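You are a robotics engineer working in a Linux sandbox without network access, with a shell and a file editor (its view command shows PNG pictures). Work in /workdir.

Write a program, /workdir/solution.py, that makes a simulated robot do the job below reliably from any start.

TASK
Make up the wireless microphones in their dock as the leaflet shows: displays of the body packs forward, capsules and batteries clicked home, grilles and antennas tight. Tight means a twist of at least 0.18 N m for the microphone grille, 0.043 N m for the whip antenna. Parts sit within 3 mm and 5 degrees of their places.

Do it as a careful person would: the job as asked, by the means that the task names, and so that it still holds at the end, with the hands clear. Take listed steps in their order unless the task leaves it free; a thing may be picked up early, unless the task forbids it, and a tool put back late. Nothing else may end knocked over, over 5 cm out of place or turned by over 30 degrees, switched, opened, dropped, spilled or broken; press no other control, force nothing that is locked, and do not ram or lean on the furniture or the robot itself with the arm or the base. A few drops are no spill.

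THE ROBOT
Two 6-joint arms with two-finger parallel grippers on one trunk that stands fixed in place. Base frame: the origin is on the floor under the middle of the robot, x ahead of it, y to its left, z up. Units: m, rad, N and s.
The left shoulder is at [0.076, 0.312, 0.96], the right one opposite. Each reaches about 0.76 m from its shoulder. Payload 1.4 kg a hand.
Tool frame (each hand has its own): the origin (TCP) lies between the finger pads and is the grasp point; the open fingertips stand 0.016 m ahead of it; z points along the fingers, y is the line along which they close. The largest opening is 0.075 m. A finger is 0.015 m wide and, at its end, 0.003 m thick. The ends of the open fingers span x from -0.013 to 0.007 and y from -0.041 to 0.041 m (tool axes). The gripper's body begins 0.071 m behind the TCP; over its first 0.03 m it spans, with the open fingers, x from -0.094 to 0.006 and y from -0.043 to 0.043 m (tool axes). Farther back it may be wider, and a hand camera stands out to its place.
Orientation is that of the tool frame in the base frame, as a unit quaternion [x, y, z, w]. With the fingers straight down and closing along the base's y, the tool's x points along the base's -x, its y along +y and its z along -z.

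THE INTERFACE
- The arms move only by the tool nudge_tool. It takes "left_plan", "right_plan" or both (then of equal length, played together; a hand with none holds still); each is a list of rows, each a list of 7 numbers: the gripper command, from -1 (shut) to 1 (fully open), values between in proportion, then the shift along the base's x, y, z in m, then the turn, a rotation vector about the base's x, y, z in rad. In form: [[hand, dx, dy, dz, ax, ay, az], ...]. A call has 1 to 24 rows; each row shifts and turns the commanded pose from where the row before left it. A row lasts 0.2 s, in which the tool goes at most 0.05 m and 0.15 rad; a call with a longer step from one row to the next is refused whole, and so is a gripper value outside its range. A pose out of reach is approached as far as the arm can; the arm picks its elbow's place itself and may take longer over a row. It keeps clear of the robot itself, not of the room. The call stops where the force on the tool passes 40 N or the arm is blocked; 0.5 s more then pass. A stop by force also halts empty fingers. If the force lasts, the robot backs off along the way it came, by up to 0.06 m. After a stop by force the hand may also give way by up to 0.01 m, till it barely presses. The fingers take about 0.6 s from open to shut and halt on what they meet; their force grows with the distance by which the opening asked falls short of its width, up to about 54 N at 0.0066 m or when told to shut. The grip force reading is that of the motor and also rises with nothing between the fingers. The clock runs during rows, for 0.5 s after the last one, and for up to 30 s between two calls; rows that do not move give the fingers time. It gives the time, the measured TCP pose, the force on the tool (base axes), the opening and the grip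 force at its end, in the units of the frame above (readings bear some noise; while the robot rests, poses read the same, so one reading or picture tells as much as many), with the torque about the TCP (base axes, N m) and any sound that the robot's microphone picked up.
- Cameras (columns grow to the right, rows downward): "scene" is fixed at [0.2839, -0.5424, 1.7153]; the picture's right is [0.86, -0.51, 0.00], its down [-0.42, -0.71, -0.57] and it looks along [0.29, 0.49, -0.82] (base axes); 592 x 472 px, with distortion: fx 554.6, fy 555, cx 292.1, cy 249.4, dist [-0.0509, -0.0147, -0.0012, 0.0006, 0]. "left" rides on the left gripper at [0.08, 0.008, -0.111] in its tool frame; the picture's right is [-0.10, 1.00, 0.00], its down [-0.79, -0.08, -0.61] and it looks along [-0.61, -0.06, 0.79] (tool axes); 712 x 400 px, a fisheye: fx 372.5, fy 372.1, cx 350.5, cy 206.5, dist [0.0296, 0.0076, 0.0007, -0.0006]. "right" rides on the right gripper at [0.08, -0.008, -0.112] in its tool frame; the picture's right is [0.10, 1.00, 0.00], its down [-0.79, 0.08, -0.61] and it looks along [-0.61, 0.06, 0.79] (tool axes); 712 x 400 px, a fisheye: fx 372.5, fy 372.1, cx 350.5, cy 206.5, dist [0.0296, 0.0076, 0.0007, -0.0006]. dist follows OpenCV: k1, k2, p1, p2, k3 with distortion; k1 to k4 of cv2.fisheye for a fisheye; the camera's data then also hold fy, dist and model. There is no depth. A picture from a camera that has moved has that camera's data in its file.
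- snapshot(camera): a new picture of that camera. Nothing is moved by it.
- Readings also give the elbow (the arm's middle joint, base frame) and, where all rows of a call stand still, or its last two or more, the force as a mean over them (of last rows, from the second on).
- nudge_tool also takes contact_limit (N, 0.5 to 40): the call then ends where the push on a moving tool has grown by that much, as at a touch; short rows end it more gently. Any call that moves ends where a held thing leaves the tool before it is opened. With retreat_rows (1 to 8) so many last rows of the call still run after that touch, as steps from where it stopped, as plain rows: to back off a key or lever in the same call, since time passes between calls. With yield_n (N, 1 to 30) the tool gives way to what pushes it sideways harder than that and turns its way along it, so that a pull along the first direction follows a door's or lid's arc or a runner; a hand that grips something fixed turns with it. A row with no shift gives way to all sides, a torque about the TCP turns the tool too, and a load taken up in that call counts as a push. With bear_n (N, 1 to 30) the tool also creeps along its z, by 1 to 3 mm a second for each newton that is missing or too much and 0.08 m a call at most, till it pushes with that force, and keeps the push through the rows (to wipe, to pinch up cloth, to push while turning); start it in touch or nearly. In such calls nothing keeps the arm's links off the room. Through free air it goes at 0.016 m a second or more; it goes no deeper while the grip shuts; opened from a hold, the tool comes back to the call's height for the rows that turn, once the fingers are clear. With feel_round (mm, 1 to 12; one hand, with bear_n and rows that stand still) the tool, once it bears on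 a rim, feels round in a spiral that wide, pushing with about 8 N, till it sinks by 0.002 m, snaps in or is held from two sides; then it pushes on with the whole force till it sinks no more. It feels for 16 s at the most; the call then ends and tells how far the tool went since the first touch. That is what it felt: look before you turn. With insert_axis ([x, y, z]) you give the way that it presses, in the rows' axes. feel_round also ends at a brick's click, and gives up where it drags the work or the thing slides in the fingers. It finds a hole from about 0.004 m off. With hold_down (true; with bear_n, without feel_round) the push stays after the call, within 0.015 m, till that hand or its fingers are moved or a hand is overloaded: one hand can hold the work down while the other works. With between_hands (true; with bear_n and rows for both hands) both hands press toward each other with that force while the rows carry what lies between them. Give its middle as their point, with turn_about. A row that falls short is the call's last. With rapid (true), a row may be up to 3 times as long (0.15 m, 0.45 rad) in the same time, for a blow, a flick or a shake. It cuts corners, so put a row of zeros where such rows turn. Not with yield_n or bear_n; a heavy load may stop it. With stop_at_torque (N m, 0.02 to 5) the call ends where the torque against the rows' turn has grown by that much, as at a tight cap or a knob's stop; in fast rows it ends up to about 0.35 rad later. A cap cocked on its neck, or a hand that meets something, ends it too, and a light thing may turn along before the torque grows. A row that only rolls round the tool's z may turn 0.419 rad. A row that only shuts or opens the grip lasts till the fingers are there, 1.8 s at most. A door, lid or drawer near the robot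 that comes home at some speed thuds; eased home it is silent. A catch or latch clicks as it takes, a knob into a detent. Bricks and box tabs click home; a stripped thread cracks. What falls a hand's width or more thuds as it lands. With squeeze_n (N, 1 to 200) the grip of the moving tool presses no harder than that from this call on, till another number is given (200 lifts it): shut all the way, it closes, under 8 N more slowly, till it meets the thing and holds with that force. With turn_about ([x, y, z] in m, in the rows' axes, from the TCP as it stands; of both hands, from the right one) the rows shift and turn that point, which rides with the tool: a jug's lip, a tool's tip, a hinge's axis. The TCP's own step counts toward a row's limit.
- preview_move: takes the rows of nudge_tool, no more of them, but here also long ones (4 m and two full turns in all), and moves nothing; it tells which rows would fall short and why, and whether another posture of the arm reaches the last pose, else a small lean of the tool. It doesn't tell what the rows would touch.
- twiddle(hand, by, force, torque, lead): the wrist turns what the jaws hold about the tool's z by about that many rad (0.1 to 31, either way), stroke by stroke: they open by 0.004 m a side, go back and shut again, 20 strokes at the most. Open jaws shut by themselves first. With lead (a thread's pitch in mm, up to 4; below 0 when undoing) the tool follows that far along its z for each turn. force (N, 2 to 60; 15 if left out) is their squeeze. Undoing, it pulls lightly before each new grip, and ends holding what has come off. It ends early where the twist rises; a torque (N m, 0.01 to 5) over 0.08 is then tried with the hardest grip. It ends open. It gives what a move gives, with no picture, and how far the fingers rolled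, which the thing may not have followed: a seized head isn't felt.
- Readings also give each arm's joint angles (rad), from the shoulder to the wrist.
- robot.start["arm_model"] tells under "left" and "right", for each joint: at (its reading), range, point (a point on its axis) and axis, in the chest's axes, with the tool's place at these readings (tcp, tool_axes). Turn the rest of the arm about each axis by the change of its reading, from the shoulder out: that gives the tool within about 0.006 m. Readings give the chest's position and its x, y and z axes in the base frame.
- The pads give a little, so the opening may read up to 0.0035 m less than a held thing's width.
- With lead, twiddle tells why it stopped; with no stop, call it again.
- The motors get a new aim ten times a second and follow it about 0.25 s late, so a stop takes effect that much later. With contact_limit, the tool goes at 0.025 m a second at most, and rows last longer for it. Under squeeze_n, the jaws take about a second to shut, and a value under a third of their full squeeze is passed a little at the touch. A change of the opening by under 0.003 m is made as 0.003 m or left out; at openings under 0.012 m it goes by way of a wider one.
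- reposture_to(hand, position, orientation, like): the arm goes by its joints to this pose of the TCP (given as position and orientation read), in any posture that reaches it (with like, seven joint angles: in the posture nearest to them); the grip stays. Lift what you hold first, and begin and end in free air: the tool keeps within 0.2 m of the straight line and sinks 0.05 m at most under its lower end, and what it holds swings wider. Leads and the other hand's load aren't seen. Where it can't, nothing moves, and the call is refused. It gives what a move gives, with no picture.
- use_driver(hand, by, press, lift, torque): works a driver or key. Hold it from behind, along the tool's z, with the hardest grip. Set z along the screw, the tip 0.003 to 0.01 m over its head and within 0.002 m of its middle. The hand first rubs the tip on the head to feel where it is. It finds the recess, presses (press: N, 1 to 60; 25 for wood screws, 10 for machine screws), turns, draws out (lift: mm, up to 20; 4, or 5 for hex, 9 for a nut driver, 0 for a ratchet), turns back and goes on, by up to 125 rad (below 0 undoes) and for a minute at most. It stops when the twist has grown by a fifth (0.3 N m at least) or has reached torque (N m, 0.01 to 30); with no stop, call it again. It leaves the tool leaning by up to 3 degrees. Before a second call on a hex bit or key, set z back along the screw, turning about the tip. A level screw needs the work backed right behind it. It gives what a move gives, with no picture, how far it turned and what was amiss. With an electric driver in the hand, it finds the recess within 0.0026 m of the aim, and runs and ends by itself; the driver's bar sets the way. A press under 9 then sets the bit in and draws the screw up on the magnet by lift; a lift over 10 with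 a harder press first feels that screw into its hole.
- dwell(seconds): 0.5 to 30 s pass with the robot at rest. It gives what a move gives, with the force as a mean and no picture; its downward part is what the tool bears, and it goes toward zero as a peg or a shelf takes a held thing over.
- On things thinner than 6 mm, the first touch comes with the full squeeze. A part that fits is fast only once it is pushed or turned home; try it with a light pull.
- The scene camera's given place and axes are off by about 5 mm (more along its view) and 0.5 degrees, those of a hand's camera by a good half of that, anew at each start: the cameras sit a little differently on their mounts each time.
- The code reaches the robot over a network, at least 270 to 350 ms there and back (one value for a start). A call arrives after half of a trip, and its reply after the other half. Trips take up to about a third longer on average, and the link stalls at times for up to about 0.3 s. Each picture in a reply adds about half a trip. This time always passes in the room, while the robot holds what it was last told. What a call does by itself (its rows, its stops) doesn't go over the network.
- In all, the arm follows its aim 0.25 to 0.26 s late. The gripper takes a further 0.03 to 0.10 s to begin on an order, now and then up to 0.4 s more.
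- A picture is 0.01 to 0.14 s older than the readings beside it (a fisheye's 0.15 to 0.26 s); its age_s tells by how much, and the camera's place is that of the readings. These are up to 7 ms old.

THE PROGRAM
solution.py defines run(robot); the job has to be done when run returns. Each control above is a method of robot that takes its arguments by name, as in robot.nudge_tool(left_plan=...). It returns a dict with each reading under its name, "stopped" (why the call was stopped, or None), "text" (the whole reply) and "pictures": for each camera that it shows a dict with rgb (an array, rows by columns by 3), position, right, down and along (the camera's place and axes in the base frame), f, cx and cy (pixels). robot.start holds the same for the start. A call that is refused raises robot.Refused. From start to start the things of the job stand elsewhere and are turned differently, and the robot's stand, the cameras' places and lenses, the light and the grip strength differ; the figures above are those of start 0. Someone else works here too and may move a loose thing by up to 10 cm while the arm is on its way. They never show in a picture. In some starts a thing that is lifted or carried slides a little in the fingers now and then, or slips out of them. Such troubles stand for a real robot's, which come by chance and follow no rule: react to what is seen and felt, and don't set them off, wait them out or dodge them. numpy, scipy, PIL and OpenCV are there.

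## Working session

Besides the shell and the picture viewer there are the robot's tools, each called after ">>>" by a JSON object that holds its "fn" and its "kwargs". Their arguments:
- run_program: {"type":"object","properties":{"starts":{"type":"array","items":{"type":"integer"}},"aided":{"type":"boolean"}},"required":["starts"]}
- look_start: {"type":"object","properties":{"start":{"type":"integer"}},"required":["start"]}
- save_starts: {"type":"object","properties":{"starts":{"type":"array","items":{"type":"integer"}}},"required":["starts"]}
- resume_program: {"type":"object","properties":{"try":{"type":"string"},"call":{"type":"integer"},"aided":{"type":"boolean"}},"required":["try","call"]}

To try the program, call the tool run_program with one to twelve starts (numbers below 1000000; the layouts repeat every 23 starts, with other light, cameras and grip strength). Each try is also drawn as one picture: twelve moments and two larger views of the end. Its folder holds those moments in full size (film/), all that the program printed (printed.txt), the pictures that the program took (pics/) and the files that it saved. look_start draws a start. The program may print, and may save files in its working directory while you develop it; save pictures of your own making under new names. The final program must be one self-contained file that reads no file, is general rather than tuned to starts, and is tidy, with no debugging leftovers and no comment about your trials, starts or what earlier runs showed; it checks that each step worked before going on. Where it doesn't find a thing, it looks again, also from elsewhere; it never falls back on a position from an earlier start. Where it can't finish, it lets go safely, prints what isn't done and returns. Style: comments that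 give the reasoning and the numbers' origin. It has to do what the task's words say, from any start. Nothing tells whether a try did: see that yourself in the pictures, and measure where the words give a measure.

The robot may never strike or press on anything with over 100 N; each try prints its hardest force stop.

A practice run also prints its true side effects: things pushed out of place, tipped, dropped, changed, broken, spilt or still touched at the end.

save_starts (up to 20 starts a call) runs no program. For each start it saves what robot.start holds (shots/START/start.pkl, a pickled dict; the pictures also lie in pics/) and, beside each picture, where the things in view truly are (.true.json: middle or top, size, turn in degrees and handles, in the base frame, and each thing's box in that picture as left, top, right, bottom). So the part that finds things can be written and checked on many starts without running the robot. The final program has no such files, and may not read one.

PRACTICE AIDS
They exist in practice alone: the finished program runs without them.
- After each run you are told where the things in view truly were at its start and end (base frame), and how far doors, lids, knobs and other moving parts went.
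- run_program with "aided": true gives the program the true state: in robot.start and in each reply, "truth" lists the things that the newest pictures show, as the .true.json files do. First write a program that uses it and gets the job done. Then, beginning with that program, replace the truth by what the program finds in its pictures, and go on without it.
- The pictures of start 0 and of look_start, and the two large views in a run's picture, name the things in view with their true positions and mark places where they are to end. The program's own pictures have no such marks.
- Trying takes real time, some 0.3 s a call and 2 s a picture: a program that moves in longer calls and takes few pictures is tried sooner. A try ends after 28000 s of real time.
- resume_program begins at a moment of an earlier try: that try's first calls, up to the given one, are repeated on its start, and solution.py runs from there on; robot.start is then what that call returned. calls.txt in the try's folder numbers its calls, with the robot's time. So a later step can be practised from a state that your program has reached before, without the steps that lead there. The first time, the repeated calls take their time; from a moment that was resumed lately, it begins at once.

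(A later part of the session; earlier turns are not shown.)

```bash
cd /workdir && cat src/g_skills.py
```

```text
# ----------------------------------------------------------------------------
# Seats: where each part belongs, and how it goes in
# ----------------------------------------------------------------------------
class Fit:
    """Heights are in mm above a part's final place: it first meets its seat at `entry`, is safe to let go
    below `release`, and is lowered to `landing` if it can be. `aim` is how exactly it has to be lined up,
    and `play` how far it can shift (mm) and lean (degrees) once it sits."""

    def __init__(self, entry, release, landing, squeeze, aim, play, **station):
        self.entry, self.release, self.landing, self.aim = entry * MM, release * MM, landing * MM, aim * MM
        self.squeeze, self.play, self.station = squeeze, spread_of(*play), {'gap': RELEASE_GAP, **station}
        self.stops = np.linspace(self.landing, max(self.release - 3 * MM, self.landing), 4)
        self.deep = entry - landing > 10


RING_FIT, PACK_FIT = Fit(20, 11, 0, 15, 0.5, (0.3, 0.3)), Fit(36, 24, 0, 50, 0.5, (0.6, 0.7))
FITS = {
    HANDLE: Fit(36, 20, 0, 40, 0.8, (0.4, 0.4)), RED_RING: RING_FIT, BLUE_RING: RING_FIT,
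    CAPSULE: Fit(8, 4.5, 1.5, 35, 0.5, (0.3, 0.3), pushing=True),
    GRILLE: Fit(36, 6, 3, 30, 0.5, (0.3, 0.3)),
    BLACK_PACK: PACK_FIT, BEIGE_PACK: PACK_FIT,
    # On its short stud the antenna stands safely only once its thread has caught, so it is turned at once.
    ANTENNA: Fit(6, 3.9, 1.8, 15, 0.4, (0.15, 0.3), swing=3),
    # The antenna stands 6 mm from the battery's side, so the fingers can only start the battery in its slot.
    BATTERY: Fit(47.5, 38.5, 35.5, 30, 0.5, (0.3, 0.4), gap=5 * MM),
}


class Seat:
    def __init__(self, world, place_name, shape, below, at=(0, 0, 0)):
        self.world, self.shape, self.below, self.home = world, shape, below, shift(np.multiply(at, MM))
        self.name, self.fit, self.done = '%s %s' % (place_name, shape.name), FITS.get(shape), False
        self.clicked, self.turned = False, 0.0

    @property
    def part(self):
        return next((thing for thing in self.world.things if thing.seat is self), None)

    @property
    def base(self):
        if self.below.part is None:
            raise Trouble('the %s is not there' % self.below.shape.name)
        return self.below.part

    def at(self, height):
        """The pose of a part so high above its place."""
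        return self.base.T @ self.home @ shift(0, 0, height)

    def miss(self, thing):
        """How far a part's foot is off the seat's axis, how high it is above its place, and how much it leans."""
        local = inverse(self.at(0)) @ thing.T
        return np.hypot(*local[:2, 3]), local[2, 3], angle_between(local[:3, 2], UP)

    def holds(self, thing):
        """Whether a part is in far enough to be let go. That it has gone down a deep seat says more than pictures of a strained hand do."""
        aside, height, _ = self.miss(thing)
        return aside < (7 if self.fit.deep else 2.5) * MM and height < self.fit.release

    def take_to_be(self, height, doubt):
        """The part has been moved to about this height above its place; pictures will tell the last `doubt` millimetres."""
        self.part.origin = shift(0, 0, height - self.miss(self.part)[1]) @ self.part.origin
        self.part.loosen(spread_of((0, 0, doubt), 0))

    def sits(self):
        aside, height, lean = self.miss(self.part)
        return np.hypot(aside, max(height, 0)) < 3 * MM and lean < 5 * DEG

    def stations(self, thing, grasps=None):
        """Where the part is best let go, and else the highest place from which it slides home by itself."""
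        fit = self.fit
        for height in np.unique(fit.stops[[0, -1]]):
            yield Station(self.world, thing, self.at(height), fit.entry - height + 0.02, grasps=grasps, **fit.station)


# ----------------------------------------------------------------------------
# Carrying things
# ----------------------------------------------------------------------------
IN_HAND = spread_of((1.2, 0.4, 1.2), (0.6, 1.5, 0.6))  # the jaws fix y; a part can slide and rock between them
SLIDE_IN_HAND = spread_of((7, 0, 7), (0, 12, 0))
WIGGLES = np.array([(0, 0), (0, -2), (0, 2), (2, 0), (-2, 0)]) * MM
FULL_SQUEEZE = 200
WEIGHTS = {HANDLE: 1.8, BLACK_PACK: 0.8, BEIGE_PACK: 0.8}  # newtons, from the arm's sag; the rest weigh about 0.3
CLEAR_GRAIN = 1.4 * MM  # with larger pixels, a small part's pose is too unsure to plan on


class Hands:
    def __init__(self, world):
        self.world, self.seen = world, {}

    def travel(self, arm, q):
        """Go to a posture by a clear way."""
        route = self.world.route(arm, q)
        if route is None:
            raise Trouble('no clear way for the %s arm' % arm.side)
        arm.follow(route)

    def park(self, arm):
        if not arm.parked:
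            self.travel(arm, arm.home)

    def go_and_view(self, arm, points, cost, busy=()):
        """Bring an arm's camera to where it sees the points. Gives whether it got there."""
        for q in islice(self.world.viewpoints(arm, np.array(points), cost, busy), 3):
            route = self.world.route(arm, q)
            if route:
                try:
                    arm.follow(route)
                    return True
                except Trouble as trouble:
                    print(trouble)
        return False

    def look_down_at(self, point, turn=0, away=0.22):
        """Bring a free hand's camera over a point, from a side chosen by chance. Gives that arm, or None."""
        arms = sorted(self.world.arms, key=lambda arm: np.linalg.norm(BASE[arm.side] - point))
        side = self.world.rng.uniform(0, 2 * np.pi)
        for arm in (arm for arm in arms[::(-1) ** turn] if not arm.load):
            self.park(arm.partner)
            if self.go_and_view(arm, [point], lambda azimuth, elevation, distance: (
                    10 * np.abs(distance - away) + 2 * np.abs(elevation - 55 * DEG) - 0.5 * np.cos(azimuth - side))):
                return arm
        return None

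    def tour(self, till_found, scatter=0.0):
        """Look over the table from each arm's overviews, or from postures scattered round them."""
        world = self.world
        side = np.mean([thing.middle[1] for thing in world.lost] or [0])
        for arm in world.arms[::1 if side >= 0 else -1]:
            self.park(arm.partner)
            for q in OVERVIEWS * MIRROR[arm.side] + scatter * world.rng.uniform(-1, 1, OVERVIEWS.shape):
                if till_found and not world.lost:
                    return
                clear = joint_room(q) > 0.05 and world.room(arm, q[None], arm.width, loaded=True)[0] > 0.025
                if route := clear and world.route(arm, q):
                    arm.follow(route)
                    world.look(arm)

    def look_from_afar(self):
        for arm in self.world.arms:
            self.park(arm)
        self.world.look()

    def take_stock(self):
        """Look with the scene camera, then with the hands' from ever other places, till nothing is missing."""
        world, first = self.world, not self.world.things
        if first:
            world.look()  # the leaflet stands higher than the hands do at first
        self.look_from_afar()
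        self.tour(till_found=not first)
        for thing in world.lost:
            thing.fell = True
        for _ in range(8):
            spot = world.blind_spot() if world.lost and world.things else None
            if spot is not None and (arm := self.look_down_at(spot + 0.01 * UP)):
                world.look(arm)
        self.tour(till_found=True, scatter=0.3)

    def call_witness(self, arm, points, top, bottom):
        """A camera judges distance poorly, so the free hand's looks on from the side while the tool works between
        the poses `top` and `bottom` and backs off. Gives the arms that look."""
        busy = arm.joints(np.array([T @ shift(0, 0, -back) for T in (top, bottom) for back in (0, BACK_OFF)]))
        sight = points[0] - arm.camera.T[:3, 3]
        heading = np.arctan2(sight[1], sight[0])
        came = self.go_and_view(arm.partner, points, lambda azimuth, elevation, distance: (
            10 * distance + 3 * np.cos(azimuth - heading) ** 2 + 2 * np.abs(elevation - 20 * DEG)), busy)
        return [arm.partner, arm] if came else [arm]

    def sees(self, arm, thing):
        """Whether a new picture shows a thing. One in a hand or a seat is followed if it has slid there."""
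        self.seen = self.world.look(arm)
        length, share = self.seen.get(thing, (0, 0))
        # What the other hand holds shows smaller, so it takes more to doubt its place.
        for scale, least, enough in ((1, 40, 0.5),) if thing.parent is arm.partner else ((1, 8, 0.65), (2.3, 8, 0.45)):
            if not thing.loose and length > least and share < enough:
                share = self.world.retrace(arm, thing, scale * thing.slide, share)
        return length > 8 and share > 0.45

    def inspect(self, thing):
        """Look at a thing from close by, from up to three sides. One that none of them shows counts as lost."""
        for turn in range(3):
            arm = thing in self.world.things and self.look_down_at(thing.middle, turn, 0.19 + thing.shape.radius)
            if arm and self.sees(arm, thing):
                return
        self.lose(thing)
        raise Trouble('the %s is gone from its place' % thing.name)

    def clear_up(self, thing, grain=CLEAR_GRAIN):
        """Inspect a thing whose pose is in doubt, or a loose one known only from coarser pictures. Gives whether it was."""
        if not (thing.grain > grain if thing.loose else thing.grain == np.inf):
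            return False
        if thing.shape is DOCK and thing.grain == np.inf:
            self.look_from_afar()  # the fingers mostly hide some of it, and a part would fit as well farther along
        for _ in range(3):
            self.inspect(thing)
            if thing.grain < np.inf or not thing.loose:
                break
        else:
            if any(seen.root is thing and length > 30 and share < 0.5 for seen, (length, share) in self.seen.items()):
                self.lose(thing)
                raise Trouble('the %s is gone from its place' % thing.name)
        thing.grain = min(thing.grain, grain)
        return True

    def expect(self, arm, thing):
        """Look at a thing that the hand is making for; someone may have moved it, or what it sits on."""
        was = thing.T
        missed = not self.sees(arm, thing) and (thing.loose or thing.root.grain == np.inf)
        if missed or np.linalg.norm(gap(thing.T, was) / spread_of(25, 25)) > 1:
            thing.root.grain = np.inf
            raise Trouble('the %s is not where it was thought to be' % thing.name)

    def lose(self, thing):
        """A part has fallen, with all that is on it. The dock can only have been moved, and keeps its parts."""
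        if thing.shape is DOCK:
            return self.world.forget(thing)
        for rider in [t for t in self.world.things if t is thing or t.rides_on(thing)]:
            rider.hang_on(None, RESTING)
            rider.seat, rider.fell = None, True
            self.world.forget(rider)

    def confirm(self, arm, thing):
        if not self.sees(arm, thing):
            self.inspect(thing)

    def slipped(self, arm):
        return arm.width < arm.load_width - 5 * MM

    def check_load(self, arm):
        """Make sure that the thing is still in the hand, and see how it lies there now."""
        thing = arm.load
        if self.slipped(arm):
            self.unload(arm)
            self.lose(thing)
            raise Trouble('the %s slipped out of the %s hand' % (thing.name, arm.side))
        thing.shake(1.5)
        self.sees(arm, thing)

    def approach(self, arm, thing, grasp, width, spare):
        """Bring the open jaws round a thing, looking again on the way in."""
        world, opening = self.world, min(width + spare, WIDEST)
        if abs(arm.width - opening) > 2 * MM:
            arm.open_to(opening)
        self.travel(arm, arm.joints(thing.T @ grasp @ shift(0, 0, -BACK_OFF)))
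        for back, within in ((0.022, 2 * MM), (0, 1 * MM)):
            self.expect(arm, thing)
            T = thing.T @ grasp @ shift(0, 0, -back)
            path = arm.line(T)
            if joint_room(path).min() < 0.02 or world.room(arm, path, opening, low=True).min() < -1.5 * MM:
                raise Trouble('the %s lies otherwise than planned for' % thing.name)
            arm.go(T, 0.5, within)
        if np.linalg.norm((arm.T - T)[:3, 3]) > 4 * MM:
            print('   miss', gap(arm.T, T) * 1e3, arm.force, tr(world, thing))  # DEV
            raise Trouble('the fingers did not get round the %s' % thing.name)

    def grip(self, arm, thing, width, squeeze, excess=3 * MM):
        arm.shut(squeeze)
        if not -5 * MM < arm.width - width < excess:
            arm.open_to(max(width, arm.width) + RELEASE_GAP)
            raise Trouble('the jaws did not close on the %s' % thing.name)

    def pick(self, arm, thing, start, g):
        """Take a thing from its station in grasp number g, and lift it."""
        grasp, width = start.grasps.T[g], start.grasps.width[g]
        as_it_lies = inverse(start.T) @ start.pose_for(self.world.arms.index(arm), g) @ grasp
        self.park(arm.partner)
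        self.approach(arm, thing, as_it_lies, width, start.gap)
        self.grip(arm, thing, width, FITS[thing.shape].squeeze, start.gap if start.skewed else 3 * MM)
        # Closing centres the part and, unless it jams by its corners, turns it square to the pads; the rest stays as it lay.
        miss = gap(inverse(arm.T) @ thing.T @ as_it_lies, np.eye(4)) * [1, 0, 1, 0, 1, 0]
        grasp = as_it_lies if arm.width > width + 3 * MM else grasp
        below, T = None if thing.loose else thing.parent, arm.T
        thing.rest_on(arm, small_move(miss) @ inverse(grasp), IN_HAND, np.zeros(3))
        thing.seat, thing.slide, arm.load, arm.load_width = None, SLIDE_IN_HAND, thing, arm.width
        arm.lag.carry(WEIGHTS.get(thing.shape, 0.3))
        if below and not self.creep(arm, lambda height: shift(0, 0, height) @ T, start.lift, 4):
            arm.follow([arm.joints(T)], free=False)
            thing.hang_on(below, IN_HAND)
            self.let_go(arm, start.gap)
            raise Trouble('the %s is stuck' % thing.name)
        arm.go(shift(0, 0, start.lift) @ T)
        self.check_load(arm)

    def creep(self, arm, tool, goal, most):
        """Slide the held thing up or down its seat to a height; `tool` gives the tool's pose for each height.

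        At full reach one newton bends the arm by a centimetre and tilts the hand, which would jam the part. So the
        steps are short, and what they fall short by is made up for by a straight push, of `most` newtons at most.
        A part that sticks is eased to each side in turn. Gives whether it got there.
        """
        def height():
            return place(arm.T, foot)[2] - place(tool(0), foot)[2]

        foot = arm.load.local[:3, 3]
        way, force, stalls = np.sign(goal - height()), 0.0, 0
        for _ in range(25):
            was, wiggle = height(), shift(arm.load.T[:3, :2] @ WIGGLES[stalls])
            step = way * min(8 * MM, abs(goal - was) + 1.5 * MM)
            T = wiggle @ tool(was + step)
            arm.follow([arm.joints(T)], speed=0.25, free=False, push=(force * UP, place(T, foot)))
            left, stalled = way * (goal - height()), way * (height() - was) < 1.5 * MM
            print('   creep %.1f' % force, 'to go %.1f' % (left * 1e3), gap(arm.T, tool(height())) * 1e3, tr(self.world, arm.load))  # DEV
            stalls += stalled and way * force > most / 2
            if left < 1.5 * MM or stalls == len(WIGGLES) or (stalled and (left < 4 * MM or not most)):
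                break
            force = np.clip(force + 0.7 * (was + step - height()) / arm.give_at(place(T, foot))[2, 2], -most, most)
        return left < 4 * MM

    def tool_for(self, arm, T):
        """The tool pose that gives the held thing the pose T."""
        return T @ inverse(arm.load.local)

    def held_grasp(self, arm):
        return Grasps([(inverse(arm.load.local), arm.load_width + MM, 0.0)])

    def carry_to(self, arm, T):
        """Bring the held thing to a pose in the air; if it has slid on the way, allow for that."""
        self.travel(arm, arm.joints(self.tool_for(arm, T)))
        self.check_load(arm)

    def unload(self, arm):
        print('   weight', arm.load and arm.load.name, arm.lag.estimate.x[arm.lag.weight])  # DEV
        arm.load = None
        arm.lag.carry(0)

    def back_off(self, arm):
        self.withdraw(arm, arm.T @ shift(0, 0, -BACK_OFF))

    def withdraw(self, arm, T):
        """Go straight toward a pose, as far as the arm reaches."""
        path = arm.line(T, arm.T)
        reachable = np.cumprod(joint_room(path) > 0).sum()
        arm.follow(path[:max(reachable, 1)], speed=0.5)

    def let_go(self, arm, spare):
        self.unload(arm)
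        arm.open_to(arm.load_width + spare + 1.5 * MM)
        self.back_off(arm)
        arm.allow_for_strain()

    def put_down(self, arm, T, drop):
        """Set the held thing on the table; where the fingers would touch first, let it go `drop` above."""
        thing = arm.load
        self.carry_to(arm, shift(0, 0, 0.03) @ T)
        arm.go(self.tool_for(arm, shift(0, 0, drop + 0.006) @ T), within=2 * MM)
        arm.follow(arm.line(self.tool_for(arm, shift(0, 0, drop - 0.002) @ T)), speed=0.2, free=False)
        thing.rest_on(None, shift(*(thing.T - T)[:2, 3], 0) @ T, RESTING)
        thing.shake(2)
        thing.fell = True
        self.let_go(arm, APPROACH_GAP / 2)
        self.confirm(arm, thing)

    def set_aside(self, arm, wanted=()):
        """Put the held thing down in one of the wanted poses or, if it lies in the hand unfit for that, wherever it can go."""
        world, thing = self.world, arm.load
        a, grasp = world.arms.index(arm), self.held_grasp(arm)
        tries = [(wanted, drop) for drop in (0, 2, 5)]
        for poses, drop in tries + [(world.places(thing), drop) for drop in (0, 3, 8)]:
            stops = [Station(world, thing, shift(0, 0, drop * MM) @ T, grasps=grasp, toll=toll_for(thing, T)) for T in poses]
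            for stop in sorted(stops, key=lambda stop: stop.best()[a, 0]):
                if stop.best()[a, 0] < NO and stop.check().best()[a, 0] < NO:
                    return self.put_down(arm, shift(0, 0, -drop * MM) @ stop.pose_for(a, 0), drop * MM)
        self.lay_down(arm)
        raise Trouble('the %s lay askew in the hand' % thing.name)

    def lay_down(self, arm):
        """Bring the held thing as low over the table as it goes, let it settle as it likes, and count it as lost."""
        world, thing = self.world, arm.load
        spots = np.unique(place(np.array(world.places(thing) or [thing.T]), [thing.shape.centre])[:, 0, :2].round(2), axis=0)
        outward = np.arctan2(*(spots - BASE[arm.side][:2]).T[::-1])
        tools = (shift(*spots.T, TABLE_Z) @ leaning(outward, np.arange(-20, 61, 10)[:, None] * DEG)).reshape(-1, 4, 4)
        lowest = place(tools, np.vstack([place(thing.local, thing.shape.skin), *FINGER_SKINS]))[..., 2].min(1)
        tools = shift(0, 0, TABLE_Z + 3 * MM - lowest) @ tools
        q = arm.joints(tools)
        cost = strain(q) + 200 * place(tools @ thing.local, [thing.shape.centre])[:, 0, 2]
        cost[world.room(arm, q, arm.width + APPROACH_GAP, low=True) < MM] = NO
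        if cost.min() < NO:
            self.travel(arm, arm.joints(shift(0, 0, 0.03) @ tools[cost.argmin()]))
            arm.go(tools[cost.argmin()])
            self.lose(thing)
            self.let_go(arm, APPROACH_GAP)

    def plan(self, thing, seat):
        """Legs that bring a thing to its seat. Between close neighbours the jaws open less."""
        stops = [Station(self.world, thing, T, toll=toll_for(thing, T)) for T in self.world.places(thing)]
        lift = 0.03 if thing.loose else FITS[thing.shape].entry + 0.01
        starts = [Station(self.world, thing, thing.T, lift, opening) for opening in (APPROACH_GAP, RELEASE_GAP)]
        return next((legs for goal in seat.stations(thing) for start in starts if (legs := plan_legs(start, goal, stops))), None)

    def spin_for(self, arm, seat):
        """The best turn about the seat's axis with which the held thing can go in, or None."""
        a = self.world.arms.index(arm)
        return next((inverse(goal.T) @ goal.pose_for(a, 0) for goal in seat.stations(arm.load, self.held_grasp(arm))
                     if goal.check().best()[a, 0] < NO), None)

    def fetch(self, things, seat):
        """Get one of the things into a hand that can seat it. Gives that arm and the part's spin on the seat, or None."""
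        arms, stop = self.world.arms, []
        for _ in range(12):
            self.clear_up(seat.base.root)
            arm = next((arm for arm in arms if arm.load), None)
            if arm:
                if arm.load in things and not stop and (spin := self.spin_for(arm, seat)) is not None:
                    return arm, spin
                self.set_aside(arm, stop)
                continue
            thing, legs = next(((t, legs) for t in things for legs in [self.plan(t, seat)] if legs), (things[0], None))
            if self.clear_up(thing, CLEAR_GRAIN if legs else CLEAR_GRAIN / 2):
                continue
            if not legs:
                return None
            a, g, start, end = legs[0]
            print('  legs', [(arms[l[0]].side, int(np.rint(TILTS[l[1] % len(TILTS)] / DEG)), int(l[1] // len(TILTS)), round(float(l[2].best()[l[0], l[1]]), 1), round(float(l[3].best()[l[0], l[1]]), 1)) for l in legs])  # DEV
            self.pick(arms[a], thing, start, g)
            things, stop = [thing], [end.T] * (len(legs) > 1)
        raise Trouble('the %s took too many grasps' % seat.shape.name)
```

```bash
cd /workdir && cat src/h_fitting.py
```

```text
# ----------------------------------------------------------------------------
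# Fitting parts: setting them in, pressing them home, screwing them tight
# ----------------------------------------------------------------------------
HOVER = 6 * MM
# Where to aim, try by try, when a part lands on the rim of its seat: twice at the middle, then round it.
HOPS = [(0, 0)] * 2 + [(radius * MM * np.cos(a), radius * MM * np.sin(a))
                       for radius, first in ((1.1, 0), (2.0, 30)) for a in (first + np.array([0, 120, 240, 60, 180, 300])) * DEG]


class Fitter(Hands):
    def landing(self, arm, mouth):
        """Turns of turntable, shoulder and elbow that bring the held thing's foot to a point, and how far off
        it would land, sideways and outward, if the shoulder turned alone."""
        foot = arm.load.T[:3, 3]
        J = arm.jacobian_at(foot)[:, :3]
        turns = np.linalg.solve(J, mouth - foot)
        across = J - np.outer(J[:, 1], J[2] / J[2, 1])
        return turns, (np.linalg.norm(across, axis=0) * np.abs(turns))[[0, 2]]

    def line_up(self, arm, mouth, within):
        """Trim single joints till the shoulder alone would set the held thing's foot on a point.

        Each joint that moves adds its own stick and slip, so the last millimetres are left to just one.
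        """
        for _ in range(10):
            turns, miss = self.landing(arm, mouth)
            if miss.max() < within:
                return True
            foot = arm.load.T[:3, 3]
            rise, change = arm.jacobian_at(foot)[2], np.zeros(6)
            change[[0, 2]] = turns[[0, 2]] * (miss > within)
            height = foot[2] - mouth[2] + rise @ change
            if not 3 * MM < height < 10 * MM:
                change[1] = (HOVER - height) / rise[1]
            arm.trim(change)
        return False

    def relax(self, arm):
        """Stop pushing, and stay."""
        arm.follow([arm.q], free=False)
        arm.allow_for_strain()

    def watch(self, arm, eyes, seat):
        """Look at the held thing and its seat with each of these arms' cameras."""
        shares = []
        for eye in eyes:
            self.sees(eye, arm.load)
            length, share = self.seen.get(seat.base, (0, 0))
            shares += [share] * int(length > 8)
        if max(shares, default=1) < 0.45:
            seat.base.grain = seat.base.root.grain = np.inf
            raise Trouble('the %s is not where it was thought to be' % seat.base.name)

    def hover(self, arm, eyes, seat, spin, hop):
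        """Line the held thing up over its seat, till new pictures ask for no more than a trifle.

        Gives whether it is free of the seat: a thread may catch unawares, and the light part below then rises with it.
        """
        thing, fit, askew = arm.load, seat.fit, True
        for _ in range(4):
            if askew:
                arm.go(self.tool_for(arm, seat.at(fit.entry + HOVER) @ spin), 0.3, 2 * MM, thing.local[:3, 3])
            self.watch(arm, eyes, seat)
            if seat.holds(thing):
                return False
            mouth = place(seat.at(fit.entry - MM), (*hop, 0))
            was = self.landing(arm, mouth)[1].max()
            askew = np.abs(gap(thing.T, seat.at(0) @ spin)[3:]).max() > 1.5 * DEG or was > 10 * MM
            if not askew and self.line_up(arm, mouth, fit.aim) and was < 4 * fit.aim:
                break
        return True

    def set_back(self, arm, seat):
        """Lower the held thing till the part that has risen with it sits in this seat again."""
        T = arm.T
        self.creep(arm, lambda height: shift(0, 0, height) @ T, -max(seat.miss(seat.part)[1], 0), 1)
        self.relax(arm)
        seat.take_to_be(0, 2)

    def lowest_stop(self, arm, seat, spin):
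        """How far the hand can follow the thing into its seat and still back off, the way that it lies in the fingers now."""
        tools = self.tool_for(arm, seat.at(seat.fit.stops) @ spin)
        there, *after = ((joint_room(q) > 0) & (self.world.room(arm, q, arm.width, low=True) > -MM)
                         for q in arm.joints(tools @ shift(0, 0, -BACK_OFF * np.array([[0], [0.5], [1]]))))
        if not there.any():
            raise Trouble('the %s has turned in the hand' % arm.load.name)
        return seat.fit.stops[np.argmax(there * (1 + sum(after)))]

    def insert(self, arm, seat, spin):
        """Set the held thing into its seat, so far that it can be let go."""
        thing, fit = arm.load, seat.fit

        def tool(height):
            return self.tool_for(arm, seat.at(height) @ spin)

        self.carry_to(arm, seat.at(fit.entry + 0.02) @ spin)
        mouth = place(seat.at(fit.entry), [(0, 0, 0), (0, 0, 0.008)])
        eyes = self.call_witness(arm, mouth, tool(fit.entry), tool(self.lowest_stop(arm, seat, spin)))
        self.watch(arm, eyes, seat)
        for hop in HOPS:
            self.lowest_stop(arm, seat, spin)
            if not self.hover(arm, eyes, seat, spin, hop):
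                print('   caught', seat.miss(thing), tr(self.world, thing, seat.base))  # DEV
                return None if seat.base.loose else self.set_back(arm, seat.below)
            print('   hop', np.array(hop) * 1e3, 'lined up', gap(thing.T, seat.at(fit.entry) @ spin) * 1e3, tr(self.world, thing))  # DEV
            bottom = self.lowest_stop(arm, seat, spin)
            for _ in range(3):
                turns = self.landing(arm, seat.at(fit.entry - 0.005)[:3, 3])[0]
                arm.trim(np.eye(6)[1] * turns[1])
                if seat.miss(thing)[1] < fit.entry - 0.003:
                    break
            print('   set in', gap(thing.T, seat.at(fit.entry) @ spin) * 1e3, tr(self.world, thing))  # DEV
            # A part that slips off under a push sends the hand diving, so only one in a deep seat gets pushed.
            if bottom < seat.miss(thing)[1] < fit.entry - 2.5 * MM:
                self.creep(arm, tool, bottom, 3 * fit.deep)
            if seat.miss(thing)[1] < fit.release:
                self.relax(arm)
                thing.shake(1)
                seat.base.jolt(1)
                self.watch(arm, eyes, seat)
                print('   seen', gap(thing.T, seat.at(fit.landing) @ spin) * 1e3, tr(self.world, thing, seat.base))  # DEV
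                if seat.holds(thing):
                    return None
            if seat.miss(thing)[1] < fit.entry - 0.01 and not self.creep(arm, tool, fit.entry, 3):
                raise Trouble('the %s is stuck' % seat.name)
            self.withdraw(arm, shift(0, 0, fit.entry + HOVER - seat.miss(thing)[1]) @ arm.T)
            arm.allow_for_strain()
            seat.base.shake(1)
            seat.base.loosen(spread_of((0, 0, 3 * (seat.shape is ANTENNA)), 0))
            self.check_load(arm)
        raise Trouble('the %s did not go in' % seat.name)

    def leave_in(self, arm, seat, spin, height):
        """Let go of a part that comes to rest in its seat at about that height; it may also stick or slide on."""
        thing = arm.load
        thing.seat, thing.slide = seat, spread_of((0, 0, max(seat.miss(thing)[1] / MM, 4) / 2), 0)
        thing.rest_on(seat.base, seat.home @ shift(0, 0, height) @ spin, seat.fit.play, seat.home[:3, 3])
        thing.loosen(0.3 * thing.slide)
        seat.base.jolt(0.7)
        self.let_go(arm, seat.fit.station['gap'])
        self.confirm(arm, thing)

    def press(self, arm, tool, point):
        """Bear straight down with a point of the tool from the pose `tool`, ever harder, till a click is heard."""
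        top = place(tool, point)

        def height():
            return place(arm.T, point)[2]

        def bear(forces, z):
            T = shift(0, 0, z - top[2]) @ tool
            arm.follow([arm.joints(T)] * len(forces), speed=0.25, free=False, rest=2,
                       push=[(-force * UP, place(T, point)) for force in forces])

        force, most = 0.0, min(28, hardest_push(arm.side, arm.q, point))
        for _ in range(30):
            was = height()
            bear([force], was - 4 * MM)
            print('   press %.1f' % force, (place(arm.T, point) - top) * 1e3, arm.force, arm.heard)  # DEV
            slid = np.linalg.norm((place(arm.T, point) - top)[:2]) > 9 * MM
            stalled = was - height() < 1.5 * MM
            if self.clicked(arm) or slid or (stalled and force == most):
                break
            force = min(force + 2 * stalled, most)
        bear(np.linspace(force, 0, 4)[1:], height() + 0.3 * MM * force)
        arm.allow_for_strain()
        return self.clicked(arm)

    def clicked(self, arm):
        return 'snap' in arm.heard or 'click' in arm.heard

    def press_with_fingertips(self, seat):
        world, thing = self.world, seat.part
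        station = Station(world, thing, seat.at(0), seat.miss(thing)[1] + 0.02, 0, PRESSES[thing.shape], pushing=True).check()
        if station.cost.min() == NO:
            raise Trouble('no hand can press the %s' % seat.name)
        a, v, g = np.unravel_index(station.cost.argmin(), station.cost.shape)
        arm, above = world.arms[a], inverse(station.T) @ station.poses[v] @ station.grasps.T[g]
        print('   press with', arm.side, 'tilt %.0f' % (TILTS[g % len(TILTS)] / DEG), 'cost %.1f' % station.cost.min())  # DEV
        self.park(arm.partner)
        arm.shut(10)

        def tool(lift):
            # When the catch gives, the tips slip back toward the arm, so they start beyond the middle.
            T = seat.at(seat.miss(thing)[1] + lift) @ above
            return shift(2.5 * MM * unit(T[:3, 2] * [1, 1, 0])) @ T

        self.travel(arm, arm.joints(tool(0.015) @ shift(0, 0, -0.03)))
        self.expect(arm, thing)
        top = place(thing.T, [(0, 0, thing.shape.size[2])])
        for eye in self.call_witness(arm, top, tool(0.003), tool(-seat.miss(thing)[1]))[:-1]:
            world.look(eye)
        arm.go(tool(0.003), within=1.5 * MM, point=FINGER_EDGE)
        for eye in world.arms:
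            world.look(eye)
        arm.go(tool(0.002), within=1 * MM, point=FINGER_EDGE)
        arm.heard = ''
        clicked = self.press(arm, tool(-PRESS_HOVER), FINGER_EDGE)
        sunk = place(inverse(seat.at(thing.shape.size[2])) @ arm.T, FINGER_EDGE)[2]
        seat.take_to_be(0 if clicked else max(sunk, 0), 2)
        thing.jolt(1)
        arm.go(shift(0, 0, 0.012) @ arm.T)
        self.back_off(arm)
        arm.allow_for_strain()
        arm.open_to(0.05)
        self.confirm(arm, thing)
        return clicked


class Strokes:
    """A hand that stands round an upright part and turns it clockwise, a swing at a time. It may lean on it `along` a direction."""
    LEAN, GIVE = 4 * DEG, 18 * MM  # how far a microphone gives way in its socket, and the hand at most

    def __init__(self, hands, thing, along):
        self.middle, self.give = thing.middle, np.r_[self.GIVE * along, self.LEAN * np.cross(UP, along)]
        swings = [widest_swing(hands.world, arm, thing, self.leant(1)) for arm in hands.world.arms]
        a = np.argmin([swing[0] for swing in swings])
        if swings[a][0] == NO:
            raise Trouble('no hand can turn the %s' % thing.name)
        arm, (_, g, self.low, self.high, self.door) = hands.world.arms[a], swings[a]
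        self.hands, self.arm, self.thing, self.heading = hands, arm, thing, self.door
        self.grasp, self.width = TURNING[thing.shape].T[g], TURNING[thing.shape].width[g]
        print('   strokes', arm.side, 'tilt %.0f' % (TILTS[g % len(TILTS)] / DEG), 'cost %.1f' % swings[a][0], np.array(swings[a][2:]) / DEG)  # DEV
        hands.park(arm.partner)
        hands.approach(arm, thing, rot_z(self.door) @ self.grasp, self.width, SWING_GAP)
        # A look from each end of the swing teaches the estimate this arm's errors there.
        for end in (self.low, self.high):
            self.axis = thing.T
            self.swing_to(end)
            hands.expect(arm, thing)
        self.axis, self.give[:3] = thing.T, 0.008 * along
        self.middle = place(self.axis, (0, 0, self.grasp[2, 3]))
        # The friction of shoulder and elbow swamps the twist, except where the swing hardly moves them.
        headings = np.linspace(self.low, max(self.low, self.high - 35 * DEG), 14)
        q = arm.joints(self.axis @ rot_z(headings + np.array([[-DEG], [DEG]])) @ self.grasp)
        self.gauge = headings[np.abs(q[1] - q[0])[:, 1:3].sum(1).argmin()]

    def leant(self, share):
        """How the part has given way under this share of the force on it."""
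        return shift(self.middle) @ small_move(share * self.give) @ shift(-self.middle)

    def swing_to(self, heading, share=0, **options):
        headings = np.linspace(self.heading, heading, int(abs(heading - self.heading) / (6 * DEG)) + 2)[1:]
        self.heading = heading
        self.arm.follow(self.arm.joints(self.leant(share) @ self.axis @ rot_z(headings) @ self.grasp), **options)

    def bear(self, force, shares):
        """Take up these shares of a force in turn, going along with the part as it gives way."""
        T = self.axis @ rot_z(self.heading) @ self.grasp
        self.arm.follow([self.arm.joints(self.leant(share) @ T) for share in shares], free=False,
                        push=[(share * force, place(self.leant(share), self.middle)) for share in shares])

    def lean_on(self, force):
        """Take up a force and read off how far the hand goes along. Gives the options for swinging under it."""
        self.bear(force, (0.3, 0.6, 1))
        aside = self.give[:3] + (self.arm.T - self.arm.tool(self.arm.goal))[:3, 3] * [1, 1, 0]
        self.give[:3] = unit(aside) * min(np.linalg.norm(aside), self.GIVE)
        return {'share': 1, 'push': (force, self.middle + self.give[:3])}

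    def stroke(self, squeeze, gauged=True, force=None):
        """Gives the twist that the arm reads on the way. The squeeze limits it: the pads slip first.

        With a `force`, the hand leans on the part meanwhile.
        """
        arm, twist = self.arm, None
        self.swing_to(self.high)
        self.hands.grip(arm, self.thing, self.width, squeeze)
        leaning_on = {} if force is None else self.lean_on(force)
        if gauged:
            self.swing_to(self.gauge, speed=0.8, free=False, rest=2, **leaning_on)
            twist = (arm.torque + np.cross(arm.T[:3, 3] - place(arm.T @ inverse(self.grasp), (0, 0, self.grasp[2, 3])), arm.force))[2]
        if self.heading > self.low:
            self.swing_to(self.low, speed=0.8, free=False, rest=1, **leaning_on)
        print('   stroke sq %.0f' % squeeze, force, 'twist %.2f end %.2f' % (twist or 0, arm.torque[2]), 'give', self.give[:2] * 1e3, 'miss', gap(arm.T, arm.tool(arm.goal)) * 1e3, tr(self.hands.world, self.thing, self.thing.parent, self.thing.parent.parent))  # DEV
        if leaning_on:
            self.bear(force, (0.6, 0.3, 0))
        arm.open_to(self.width + SWING_GAP)
        self.thing.seat.turned += self.high - self.low
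        return twist

    def leave(self):
        self.swing_to(self.door)
        self.hands.back_off(self.arm)
```

```bash
cd /workdir && export OPENBLAS_NUM_THREADS=1 PYTHONPATH=$PYTHONPATH:dev && python3 - <<'EOF'
from ed import edit
edit('src/h_making_way.py',
("""        def bear(distance, rise, forces):
            T = shift(0, 0, rise) @ trailed(thing, hold.hitch, distance * along) @ hold.tool
""", """        def tool(distance, rise):
            return shift(0, 0, rise) @ trailed(thing, hold.hitch, distance * along) @ hold.tool

        def bear(T, forces):
"""),
("""                miss = bear(done + 8 * MM, rise, [force]) * [1, 1, bool(rise)]
""", """                if joint_room(arm.joints(tool(done + 8 * MM, np.array([0, rise])))).min() < 0:
                    break
                miss = bear(tool(done + 8 * MM, rise), [force]) * [1, 1, bool(rise)]
"""),
("""            bear(done, 0, [share * force for share in (0.6, 0.3, 0)])
""", """            bear(tool(done, 0), [share * force for share in (0.6, 0.3, 0)])
"""),
("""        if hold.width:
            self.grip(arm, thing, hold.width, FULL_SQUEEZE, 5 * MM)
        self.draw(thing, hold._replace(tool=since @ hold.tool, hitch=place(since, hold.hitch)), pull)
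        if hold.width:
            arm.open_to(hold.width + RELEASE_GAP)
        self.withdraw(arm, shift(0, 0, 0.04) @ arm.T)
""", """        try:
            if hold.width:
                self.grip(arm, thing, hold.width, FULL_SQUEEZE, 5 * MM)
            self.draw(thing, hold._replace(tool=since @ hold.tool, hitch=place(since, hold.hitch)), pull)
        finally:
            if hold.width:
                arm.open_to(hold.width + RELEASE_GAP)
            self.withdraw(arm, shift(0, 0, 0.04) @ arm.T)
"""))
edit('src/h_fitting.py',
("""                return None if seat.base.loose else self.set_back(arm, seat.below)
""", """                if not seat.base.loose:
                    self.set_back(arm, seat.below)
                return
"""),
("""                if seat.holds(thing):
                    return None
""", """                if seat.holds(thing):
                    return
"""))
edit('src/d_arm.py',
("""        self.width = reply[side + '_width']
""", """        self.time, self.width = reply['time'], reply[side + '_width']
"""))
edit('src/i_job.py',
("""ATTEMPTS = 8
""", """ATTEMPTS = 8
PATIENCE = 9000  # seconds after which no new attempt is begun; the job takes about a third of that
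"""),
("""        while attempts > 0:
""", """        while attempts > 0 and world.arms[0].time < PATIENCE:
"""))
EOF
grep -n "def shift" -A12 src/a_geometry.py; grep -n "'time'" dev/dry.py dev/dbg.py | head; cat dev/mkpart.py; cat dev/dryall.sh
```

```text
20:def shift(*xyz):
21-    p = np.asarray(xyz[0], float) if len(xyz) == 1 else np.stack(np.broadcast_arrays(*xyz), -1)
22-    T = np.zeros(p.shape[:-1] + (4, 4)) + np.eye(4)
23-    T[..., :3, 3] = p
24-    return T
25-
26-
27-def turn(axis, angle):
28-    angle = np.asarray(angle, float)
29-    i, j = (axis + 1) % 3, (axis + 2) % 3
30-    T = np.zeros(angle.shape + (4, 4)) + np.eye(4)
31-    T[..., i, i] = T[..., j, j] = np.cos(angle)
32-    T[..., j, i] = np.sin(angle)
dev/dbg.py:44:            s.t = r.get('time', s.t)
dev/dbg.py:45:            extra = [l for l in r['text'].split('\n') if 'short' in l or not l.startswith(('time', 'left', 'right', 'chest', 'taken'))]
# mkpart.py START:i,j,k ... -> dev/part.py runs only those seats on those (already run) starts
import sys,glob,pickle
D={}
for a in sys.argv[1:]:
    n,idx=a.split(':'); g=sorted(glob.glob(f'runs/*_start{n}/log.pkl'))
    s=pickle.load(open(g[-1] if g else f'shots/{n}/start.pkl','rb')); D[tuple(s['left_position'])]=[int(i) for i in idx.split(',')]
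open('dev/part.py','w').write('''def run(robot):
    D = %r
    job = Job(Spy(robot)); idx = D[min(D, key=lambda k: np.linalg.norm(np.subtract(k, robot.start['left_position'])))]; CAP[0] = 300 + 220 * len(idx)
    try:
        for i in [0] + idx: job.attend_to(job.seats[i])
        job.clear_hands(put_down=True)
    finally:
        lag_report(job.world); builtins.print('t=%%.0f' %% job.world.robot.t, [job.seats[i].name for i in idx if not job.seats[i].done])
''' % D)
#!/bin/sh
# results appear in /tmp/dry.txt as they come
cd /workdir; O=""; L=""; for a in "$@"; do case $a in -*) O="$O $a";; *) L="$L $a";; esac; done; L=${L:-$(seq 0 22)}; : > /tmp/dry.txt
echo $L | tr ' ' '\n' | xargs -P2 -I{} sh -c "timeout 500 python3 dev/dry.py $O {} >> /tmp/dry.txt 2>&1 || echo L{} TIMEOUT >> /tmp/dry.txt"; echo END >> /tmp/dry.txt
cut -c1-${W:-500} /tmp/dry.txt | sort -V
```

```bash
cd /workdir && cat dev/dry.py
```

```text
# kinematic dry run of the whole job from a surveyed state: python3 dev/dry.py [-v] [-fP] layouts...
import os; os.environ['OPENBLAS_NUM_THREADS']='1'
from fnd import *
import traceback
STARTS={n%23:n for n in (23,24,25,26,27,28,30,31,32,33,34,50,52,58,59,60,61,62,64,65,66,67,68,40)}
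class DryRobot:
    class Refused(Exception): pass
    def __init__(s,start): s.start,s.n,s.t,s.truth,s.looks=start,0,0.,None,0
def surveyed(L):
    """A job whose world is the replayed survey of layout L."""
    p=f'/workdir/dev/cache/{L}.pkl'
    if not os.path.exists(p):
        if L==17: w=World(Fake(17)); w.bare=pickle.load(open('/workdir/dev/cache/16.pkl','rb'))[3]
        else: w=replay(STARTS[L])
        things_from_truth(w,w.robot.truth) if w.lost else None
        for t in w.all(ANTENNA): t.parent or t.rest_on(w.all(HOLDER)[0],inverse(w.all(HOLDER)[0].T)@t.T,RESTING)
        st=dict(w.robot.start); st.pop('truth',None)
        pickle.dump((st,w.estimate.x,w.estimate.cov,w.bare,[(t.name,t.T,t.parent is not None) for t in w.things],[(a.base.T,) for a in w.arms]),open(p,'wb'))
    st,x,cov,bare,things,_=pickle.load(open(p,'rb')); job=Job(DryRobot(st)); w=job.world; w.bare=bare
    n=next(i for i in range(len(x)) if i==np.r_[np.arange(len(x))[w.arms[1].play]].max())+1
    w.estimate.x[:n]=x[:n]
    for name,T,on in sorted(things,key=lambda t:t[2]):
        t=next(t for t in w.lost if t.name==name); w.lost.remove(t); w.things.append(t); t.grain=0
        H=w.all(HOLDER)[0] if on else None
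        t.rest_on(H,inverse(H.T)@T if on else T,RESTING)
    for a in w.arms: a.set_read(tool_at(a.side,a.home)); a.q=a.goal=a.command=a.home; a.aim=a.read
    w.all(DOCK)[0].seat=job.dock; job.dock.done=True
    return job,w
def seat_it(w,seat,thing):
    thing.seat=seat; thing.rest_on(seat.below.part,seat.home,seat.fit.play); seat.done=True
S=type('S',(),dict(w=None,p=0,rng=None,log=[],hidden={},v=False))
def note(*a,**k):
    s=' '.join(map(str,a))
    if S.v: print(s) if not s.startswith(('   stroke sq','   hop','   set in','   lowered','   seen','   creep','   result','CHECK')) else 0
    elif (not s.startswith((' ','==','CHECK')) or s.startswith(('  relocate','  drag l','  drag rig'))) and s not in S.log: S.log.append(s[:24] if 'reloc' in s else s)
def d_look(w,arm=None):
    w.robot.t+=1.5; w.robot.n+=1; w.robot.looks+=1
    view=w.view=View(arm.lens if arm else w.robot.start['pictures']['scene'],(arm.camera if arm else w.scene).T)
    for t,T in list(S.hidden.items()):
        if view.shows(view.project(T[:3,3])) and arm:
            del S.hidden[t]
            if t in w.lost: w.lost.remove(t); w.things.append(t)
            t.rest_on(None,T,RESTING)
    return {t:(50,.9) for t in w.things if w.in_view(view,t)}
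def d_play(a,rows,**o): a.robot.t+=.2*len(rows)+.9*(len(rows)//24+1); a.robot.n+=len(rows)//24+1
def put(a,q): a.q=a.goal=np.array(q); a.read=tool_at(a.side,a.q)
def d_follow(a,path,speed=1.,push=None,free=True,rest=0):
    P=np.vstack([a.q,path]); d_play(a,a.rows(path,speed,push)); w=S.w
    if free:
        fine=np.vstack([np.linspace(p,q,int(abs(q-p).max()/.03)+2) for p,q in zip(P,P[1:])])
        r=np.concatenate([w.room(a,fine[k:k+100],a.width) for k in range(0,len(fine),100)])
        if r.min()<min(-.002,r[0]-.001): 
            q=fine[r.argmin()][None]; who=max([None]+w.things,key=lambda t:w.room(a,q,a.width,instead={t:None})[0])
            note('HIT %s %.0f at %d/%d in %s'%(who and who.name,r.min()*1e3,r.argmin(),len(r),'<'.join('%s'%f.name for f in traceback.extract_stack()[-2:-6:-1])))
    put(a,path[-1])
    if a.load and len(P)>1 and abs(P[-1]-P[0]).max()>.3 and S.rng.random()<S.p and not a.load.seat:
        t=a.load; c=w.places(t); T=c[S.rng.integers(len(c))]; S.hidden[t]=T; a.width=0; note('(slip %s)'%t.name)
    elif free and S.rng.random()<S.p/30: note('(held back)'); raise Trouble('injected')
def d_trim(a,change): d_play(a,[0,0]); put(a,a.q+change)
def d_open(a,width): a.grip=float(np.clip(2*width/WIDEST-1,-1,1)); a.width=min(width,WIDEST); d_play(a,[0]*3); a.torque=np.zeros(3); a.partner.torque=np.zeros(3)
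def d_shut(a,sq): a.grip=-1.; a.width=a.width if a.load else 0; d_play(a,[0]*6)
def d_grip(h,a,t,width,sq,excess=0):
    a.shut(sq); a.width=width-.002; a.torque=np.array([0,0,.05+.4*(sq>20)])
def d_press(h,a,tool,point): a.robot.t+=15; put(a,a.joints(tool)); return True
def stub():
    G['print']=note; G['checkpoint']=lambda *a:0
    World.look=d_look; Arm.follow,Arm.trim,Arm.open_to,Arm.shut,Arm.play_rows=d_follow,d_trim,d_open,d_shut,d_play
    Hands.grip=d_grip; Fitter.press=d_press
if __name__=='__main__':
    stub(); S.v='-v' in sys.argv; S.p=next((float(a[2:]) for a in sys.argv if a.startswith('-f')),0)
    first=next((int(a[2:]) for a in sys.argv if a.startswith('-s')),0)
    for L in (int(a) for a in sys.argv[1:] if a[0]!='-'):
        job,w=surveyed(L); S.w,S.log,S.hidden,S.rng=w,[],{},np.random.default_rng(L+int(S.p*1000)); t0=time.process_time()
        for seat in job.seats[1:first]: seat_it(w,seat,min(job.loose(seat),key=lambda t:np.linalg.norm(t.middle-seat.at(0)[:3,3])))
        try: job.work()
        except Exception: S.log.append('CRASH '+" ; ".join(l.strip() for l in traceback.format_exc().splitlines() if "^^" not in l)[-500:])
        print('L%d cpu %.0f t %.0f looks %d:'%(L,time.process_time()-t0,w.robot.t,w.robot.looks),' | '.join(S.log),flush=True)
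```

```bash
cd /workdir && export OPENBLAS_NUM_THREADS=1 PYTHONPATH=$PYTHONPATH:dev && dev/build.sh dev/full.py && python3 dev/lint.py && W=700 dev/dryall.sh 2 4
```

```text
END
L2 cpu 114 t 2169 looks 223:   drag right tilt 40 roll 27 [71. 18. 24.] [-35.   60.6   0. ] - |   drag right tilt 59 roll -69 [-6.5  2.7  5.8] [-20.7 -77.3   0. ] -
L4 cpu 130 t 2290 looks 211:   drag left tilt 20 roll -4 [30. 37. 24.] [-50.  -86.6   0. ] -
```

```bash
cd /workdir && export OPENBLAS_NUM_THREADS=1 PYTHONPATH=$PYTHONPATH:dev && python3 dev/mkpart.py 94:1,2,3 96:1,2,9,10 && dev/build.sh dev/part.py
```

```text
(no output)
```

>>> {"fn": "run_program", "kwargs": {"starts": [94,96], "aided": true}}

```text
start 94: the program ran to its end; ended at 607 s after 332 calls; force stops 0; side effects: none; picture: runs/052_start94/film.png
truly, at the start (base frame, m): charging dock middle [0.59, 0.06, 0.765], turned -90.0 degrees; microphone handle middle [0.564, 0.298, 0.758], turned -88.0 degrees; red channel ring middle [0.718, 0.011, 0.748], turned 158.0 degrees; microphone handle middle [0.519, 0.397, 0.758], turned -81.0 degrees; blue channel ring middle [0.455, 0.032, 0.748], turned -74.0 degrees; black body pack middle [0.473, -0.136, 0.786], turned 44.0 degrees; beige body pack middle [0.673, -0.353, 0.786], turned -172.0 degrees; microphone capsule middle [0.398, 0.265, 0.752], turned -59.0 degrees; microphone grille middle [0.483, 0.099, 0.77], turned 19.0 degrees; microphone capsule middle [0.389, 0.088, 0.752], turned 58.0 degrees; microphone grille middle [0.499, 0.217, 0.77], turned 88.0 degrees; whip antenna middle [0.594, -0.179, 0.788], turned -89.0 degrees; slim battery middle [0.438, -0.272, 0.749], turned 68.0 degrees; whip antenna middle [0.594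, -0.219, 0.788], turned -89.0 degrees; slim battery middle [0.411, -0.051, 0.749], turned 40.0 degrees
truly, at the end (base frame, m): charging dock middle [0.553, 0.071, 0.765], turned -105.0 degrees; microphone handle middle [0.59, 0.187, 0.834], turned 114.0 degrees; red channel ring middle [0.716, -0.059, 0.759], turned -75.0 degrees; microphone handle middle [0.572, 0.113, 0.834], turned -127.0 degrees; blue channel ring middle [0.455, 0.032, 0.748], turned -74.0 degrees; black body pack middle [0.473, -0.136, 0.786], turned 44.0 degrees; beige body pack middle [0.673, -0.353, 0.786], turned -172.0 degrees; microphone capsule middle [0.398, 0.265, 0.752], turned -59.0 degrees; microphone grille middle [0.483, 0.099, 0.77], turned 19.0 degrees; microphone capsule middle [0.389, 0.088, 0.752], turned 58.0 degrees; microphone grille middle [0.499, 0.217, 0.77], turned 88.0 degrees; whip antenna middle [0.594, -0.179, 0.788], turned -89.0 degrees; slim battery middle [0.438, -0.272, 0.749], turned 68.0 degrees; whip antenna middle [0.594, -0.219, 0.788], turned -89.0 degrees; slim battery middle [0.411, -0.051, 0.749], turned 40.0 degrees
t=606 ['CH1 red ring']

start 96: the program ran to its end; ended at 795 s after 468 calls; force stops 0; side effects: none; picture: runs/052_start96/film.png
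truly, at the start (base frame, m): charging dock middle [0.561, 0.292, 0.765], turned 9.0 degrees; microphone handle middle [0.511, 0.409, 0.758], turned -88.0 degrees; red channel ring middle [0.585, 0.532, 0.748], turned 86.0 degrees; microphone handle middle [0.491, 0.476, 0.758], turned -93.0 degrees; blue channel ring middle [0.461, -0.004, 0.748], turned 73.0 degrees; black body pack middle [0.398, -0.281, 0.786], turned -139.0 degrees; beige body pack middle [0.552, 0.041, 0.786], turned 100.0 degrees; microphone capsule middle [0.416, 0.08, 0.752], turned -6.0 degrees; microphone grille middle [0.625, 0.164, 0.77], turned 43.0 degrees; microphone capsule middle [0.483, 0.127, 0.752], turned -147.0 degrees; microphone grille middle [0.686, 0.063, 0.77], turned 79.0 degrees; whip antenna middle [0.519, -0.074, 0.788], turned -106.0 degrees; slim battery middle [0.497, -0.314, 0.749], turned -37.0 degrees; whip antenna middle [0.507, -0.113, 0.788], turned -106.0 degrees; slim battery middle [0.357, -0.108, 0.749], turned -76.0 degrees; parts holder middle [0.501, -0.134, 0.75], turned -106.0 degrees
truly, at the end (base frame, m): charging dock middle [0.457, 0.304, 0.765], turned 29.0 degrees; microphone handle middle [0.347, 0.252, 0.834], turned -10.0 degrees; red channel ring middle [0.585, 0.532, 0.748], turned 86.0 degrees; microphone handle middle [0.413, 0.289, 0.834], turned -92.0 degrees; blue channel ring middle [0.461, -0.004, 0.748], turned 73.0 degrees; black body pack middle [0.478, 0.327, 0.796], turned 29.0 degrees; beige body pack middle [0.55, 0.367, 0.796], turned 29.0 degrees; microphone capsule middle [0.416, 0.08, 0.752], turned -6.0 degrees; microphone grille middle [0.625, 0.164, 0.77], turned 43.0 degrees; microphone capsule middle [0.483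, 0.127, 0.752], turned -147.0 degrees; microphone grille middle [0.686, 0.063, 0.77], turned 79.0 degrees; whip antenna middle [0.519, -0.074, 0.788], turned -106.0 degrees; slim battery middle [0.497, -0.314, 0.749], turned -37.0 degrees; whip antenna middle [0.507, -0.113, 0.788], turned -106.0 degrees; slim battery middle [0.357, -0.108, 0.749], turned -76.0 degrees
t=795 []
```

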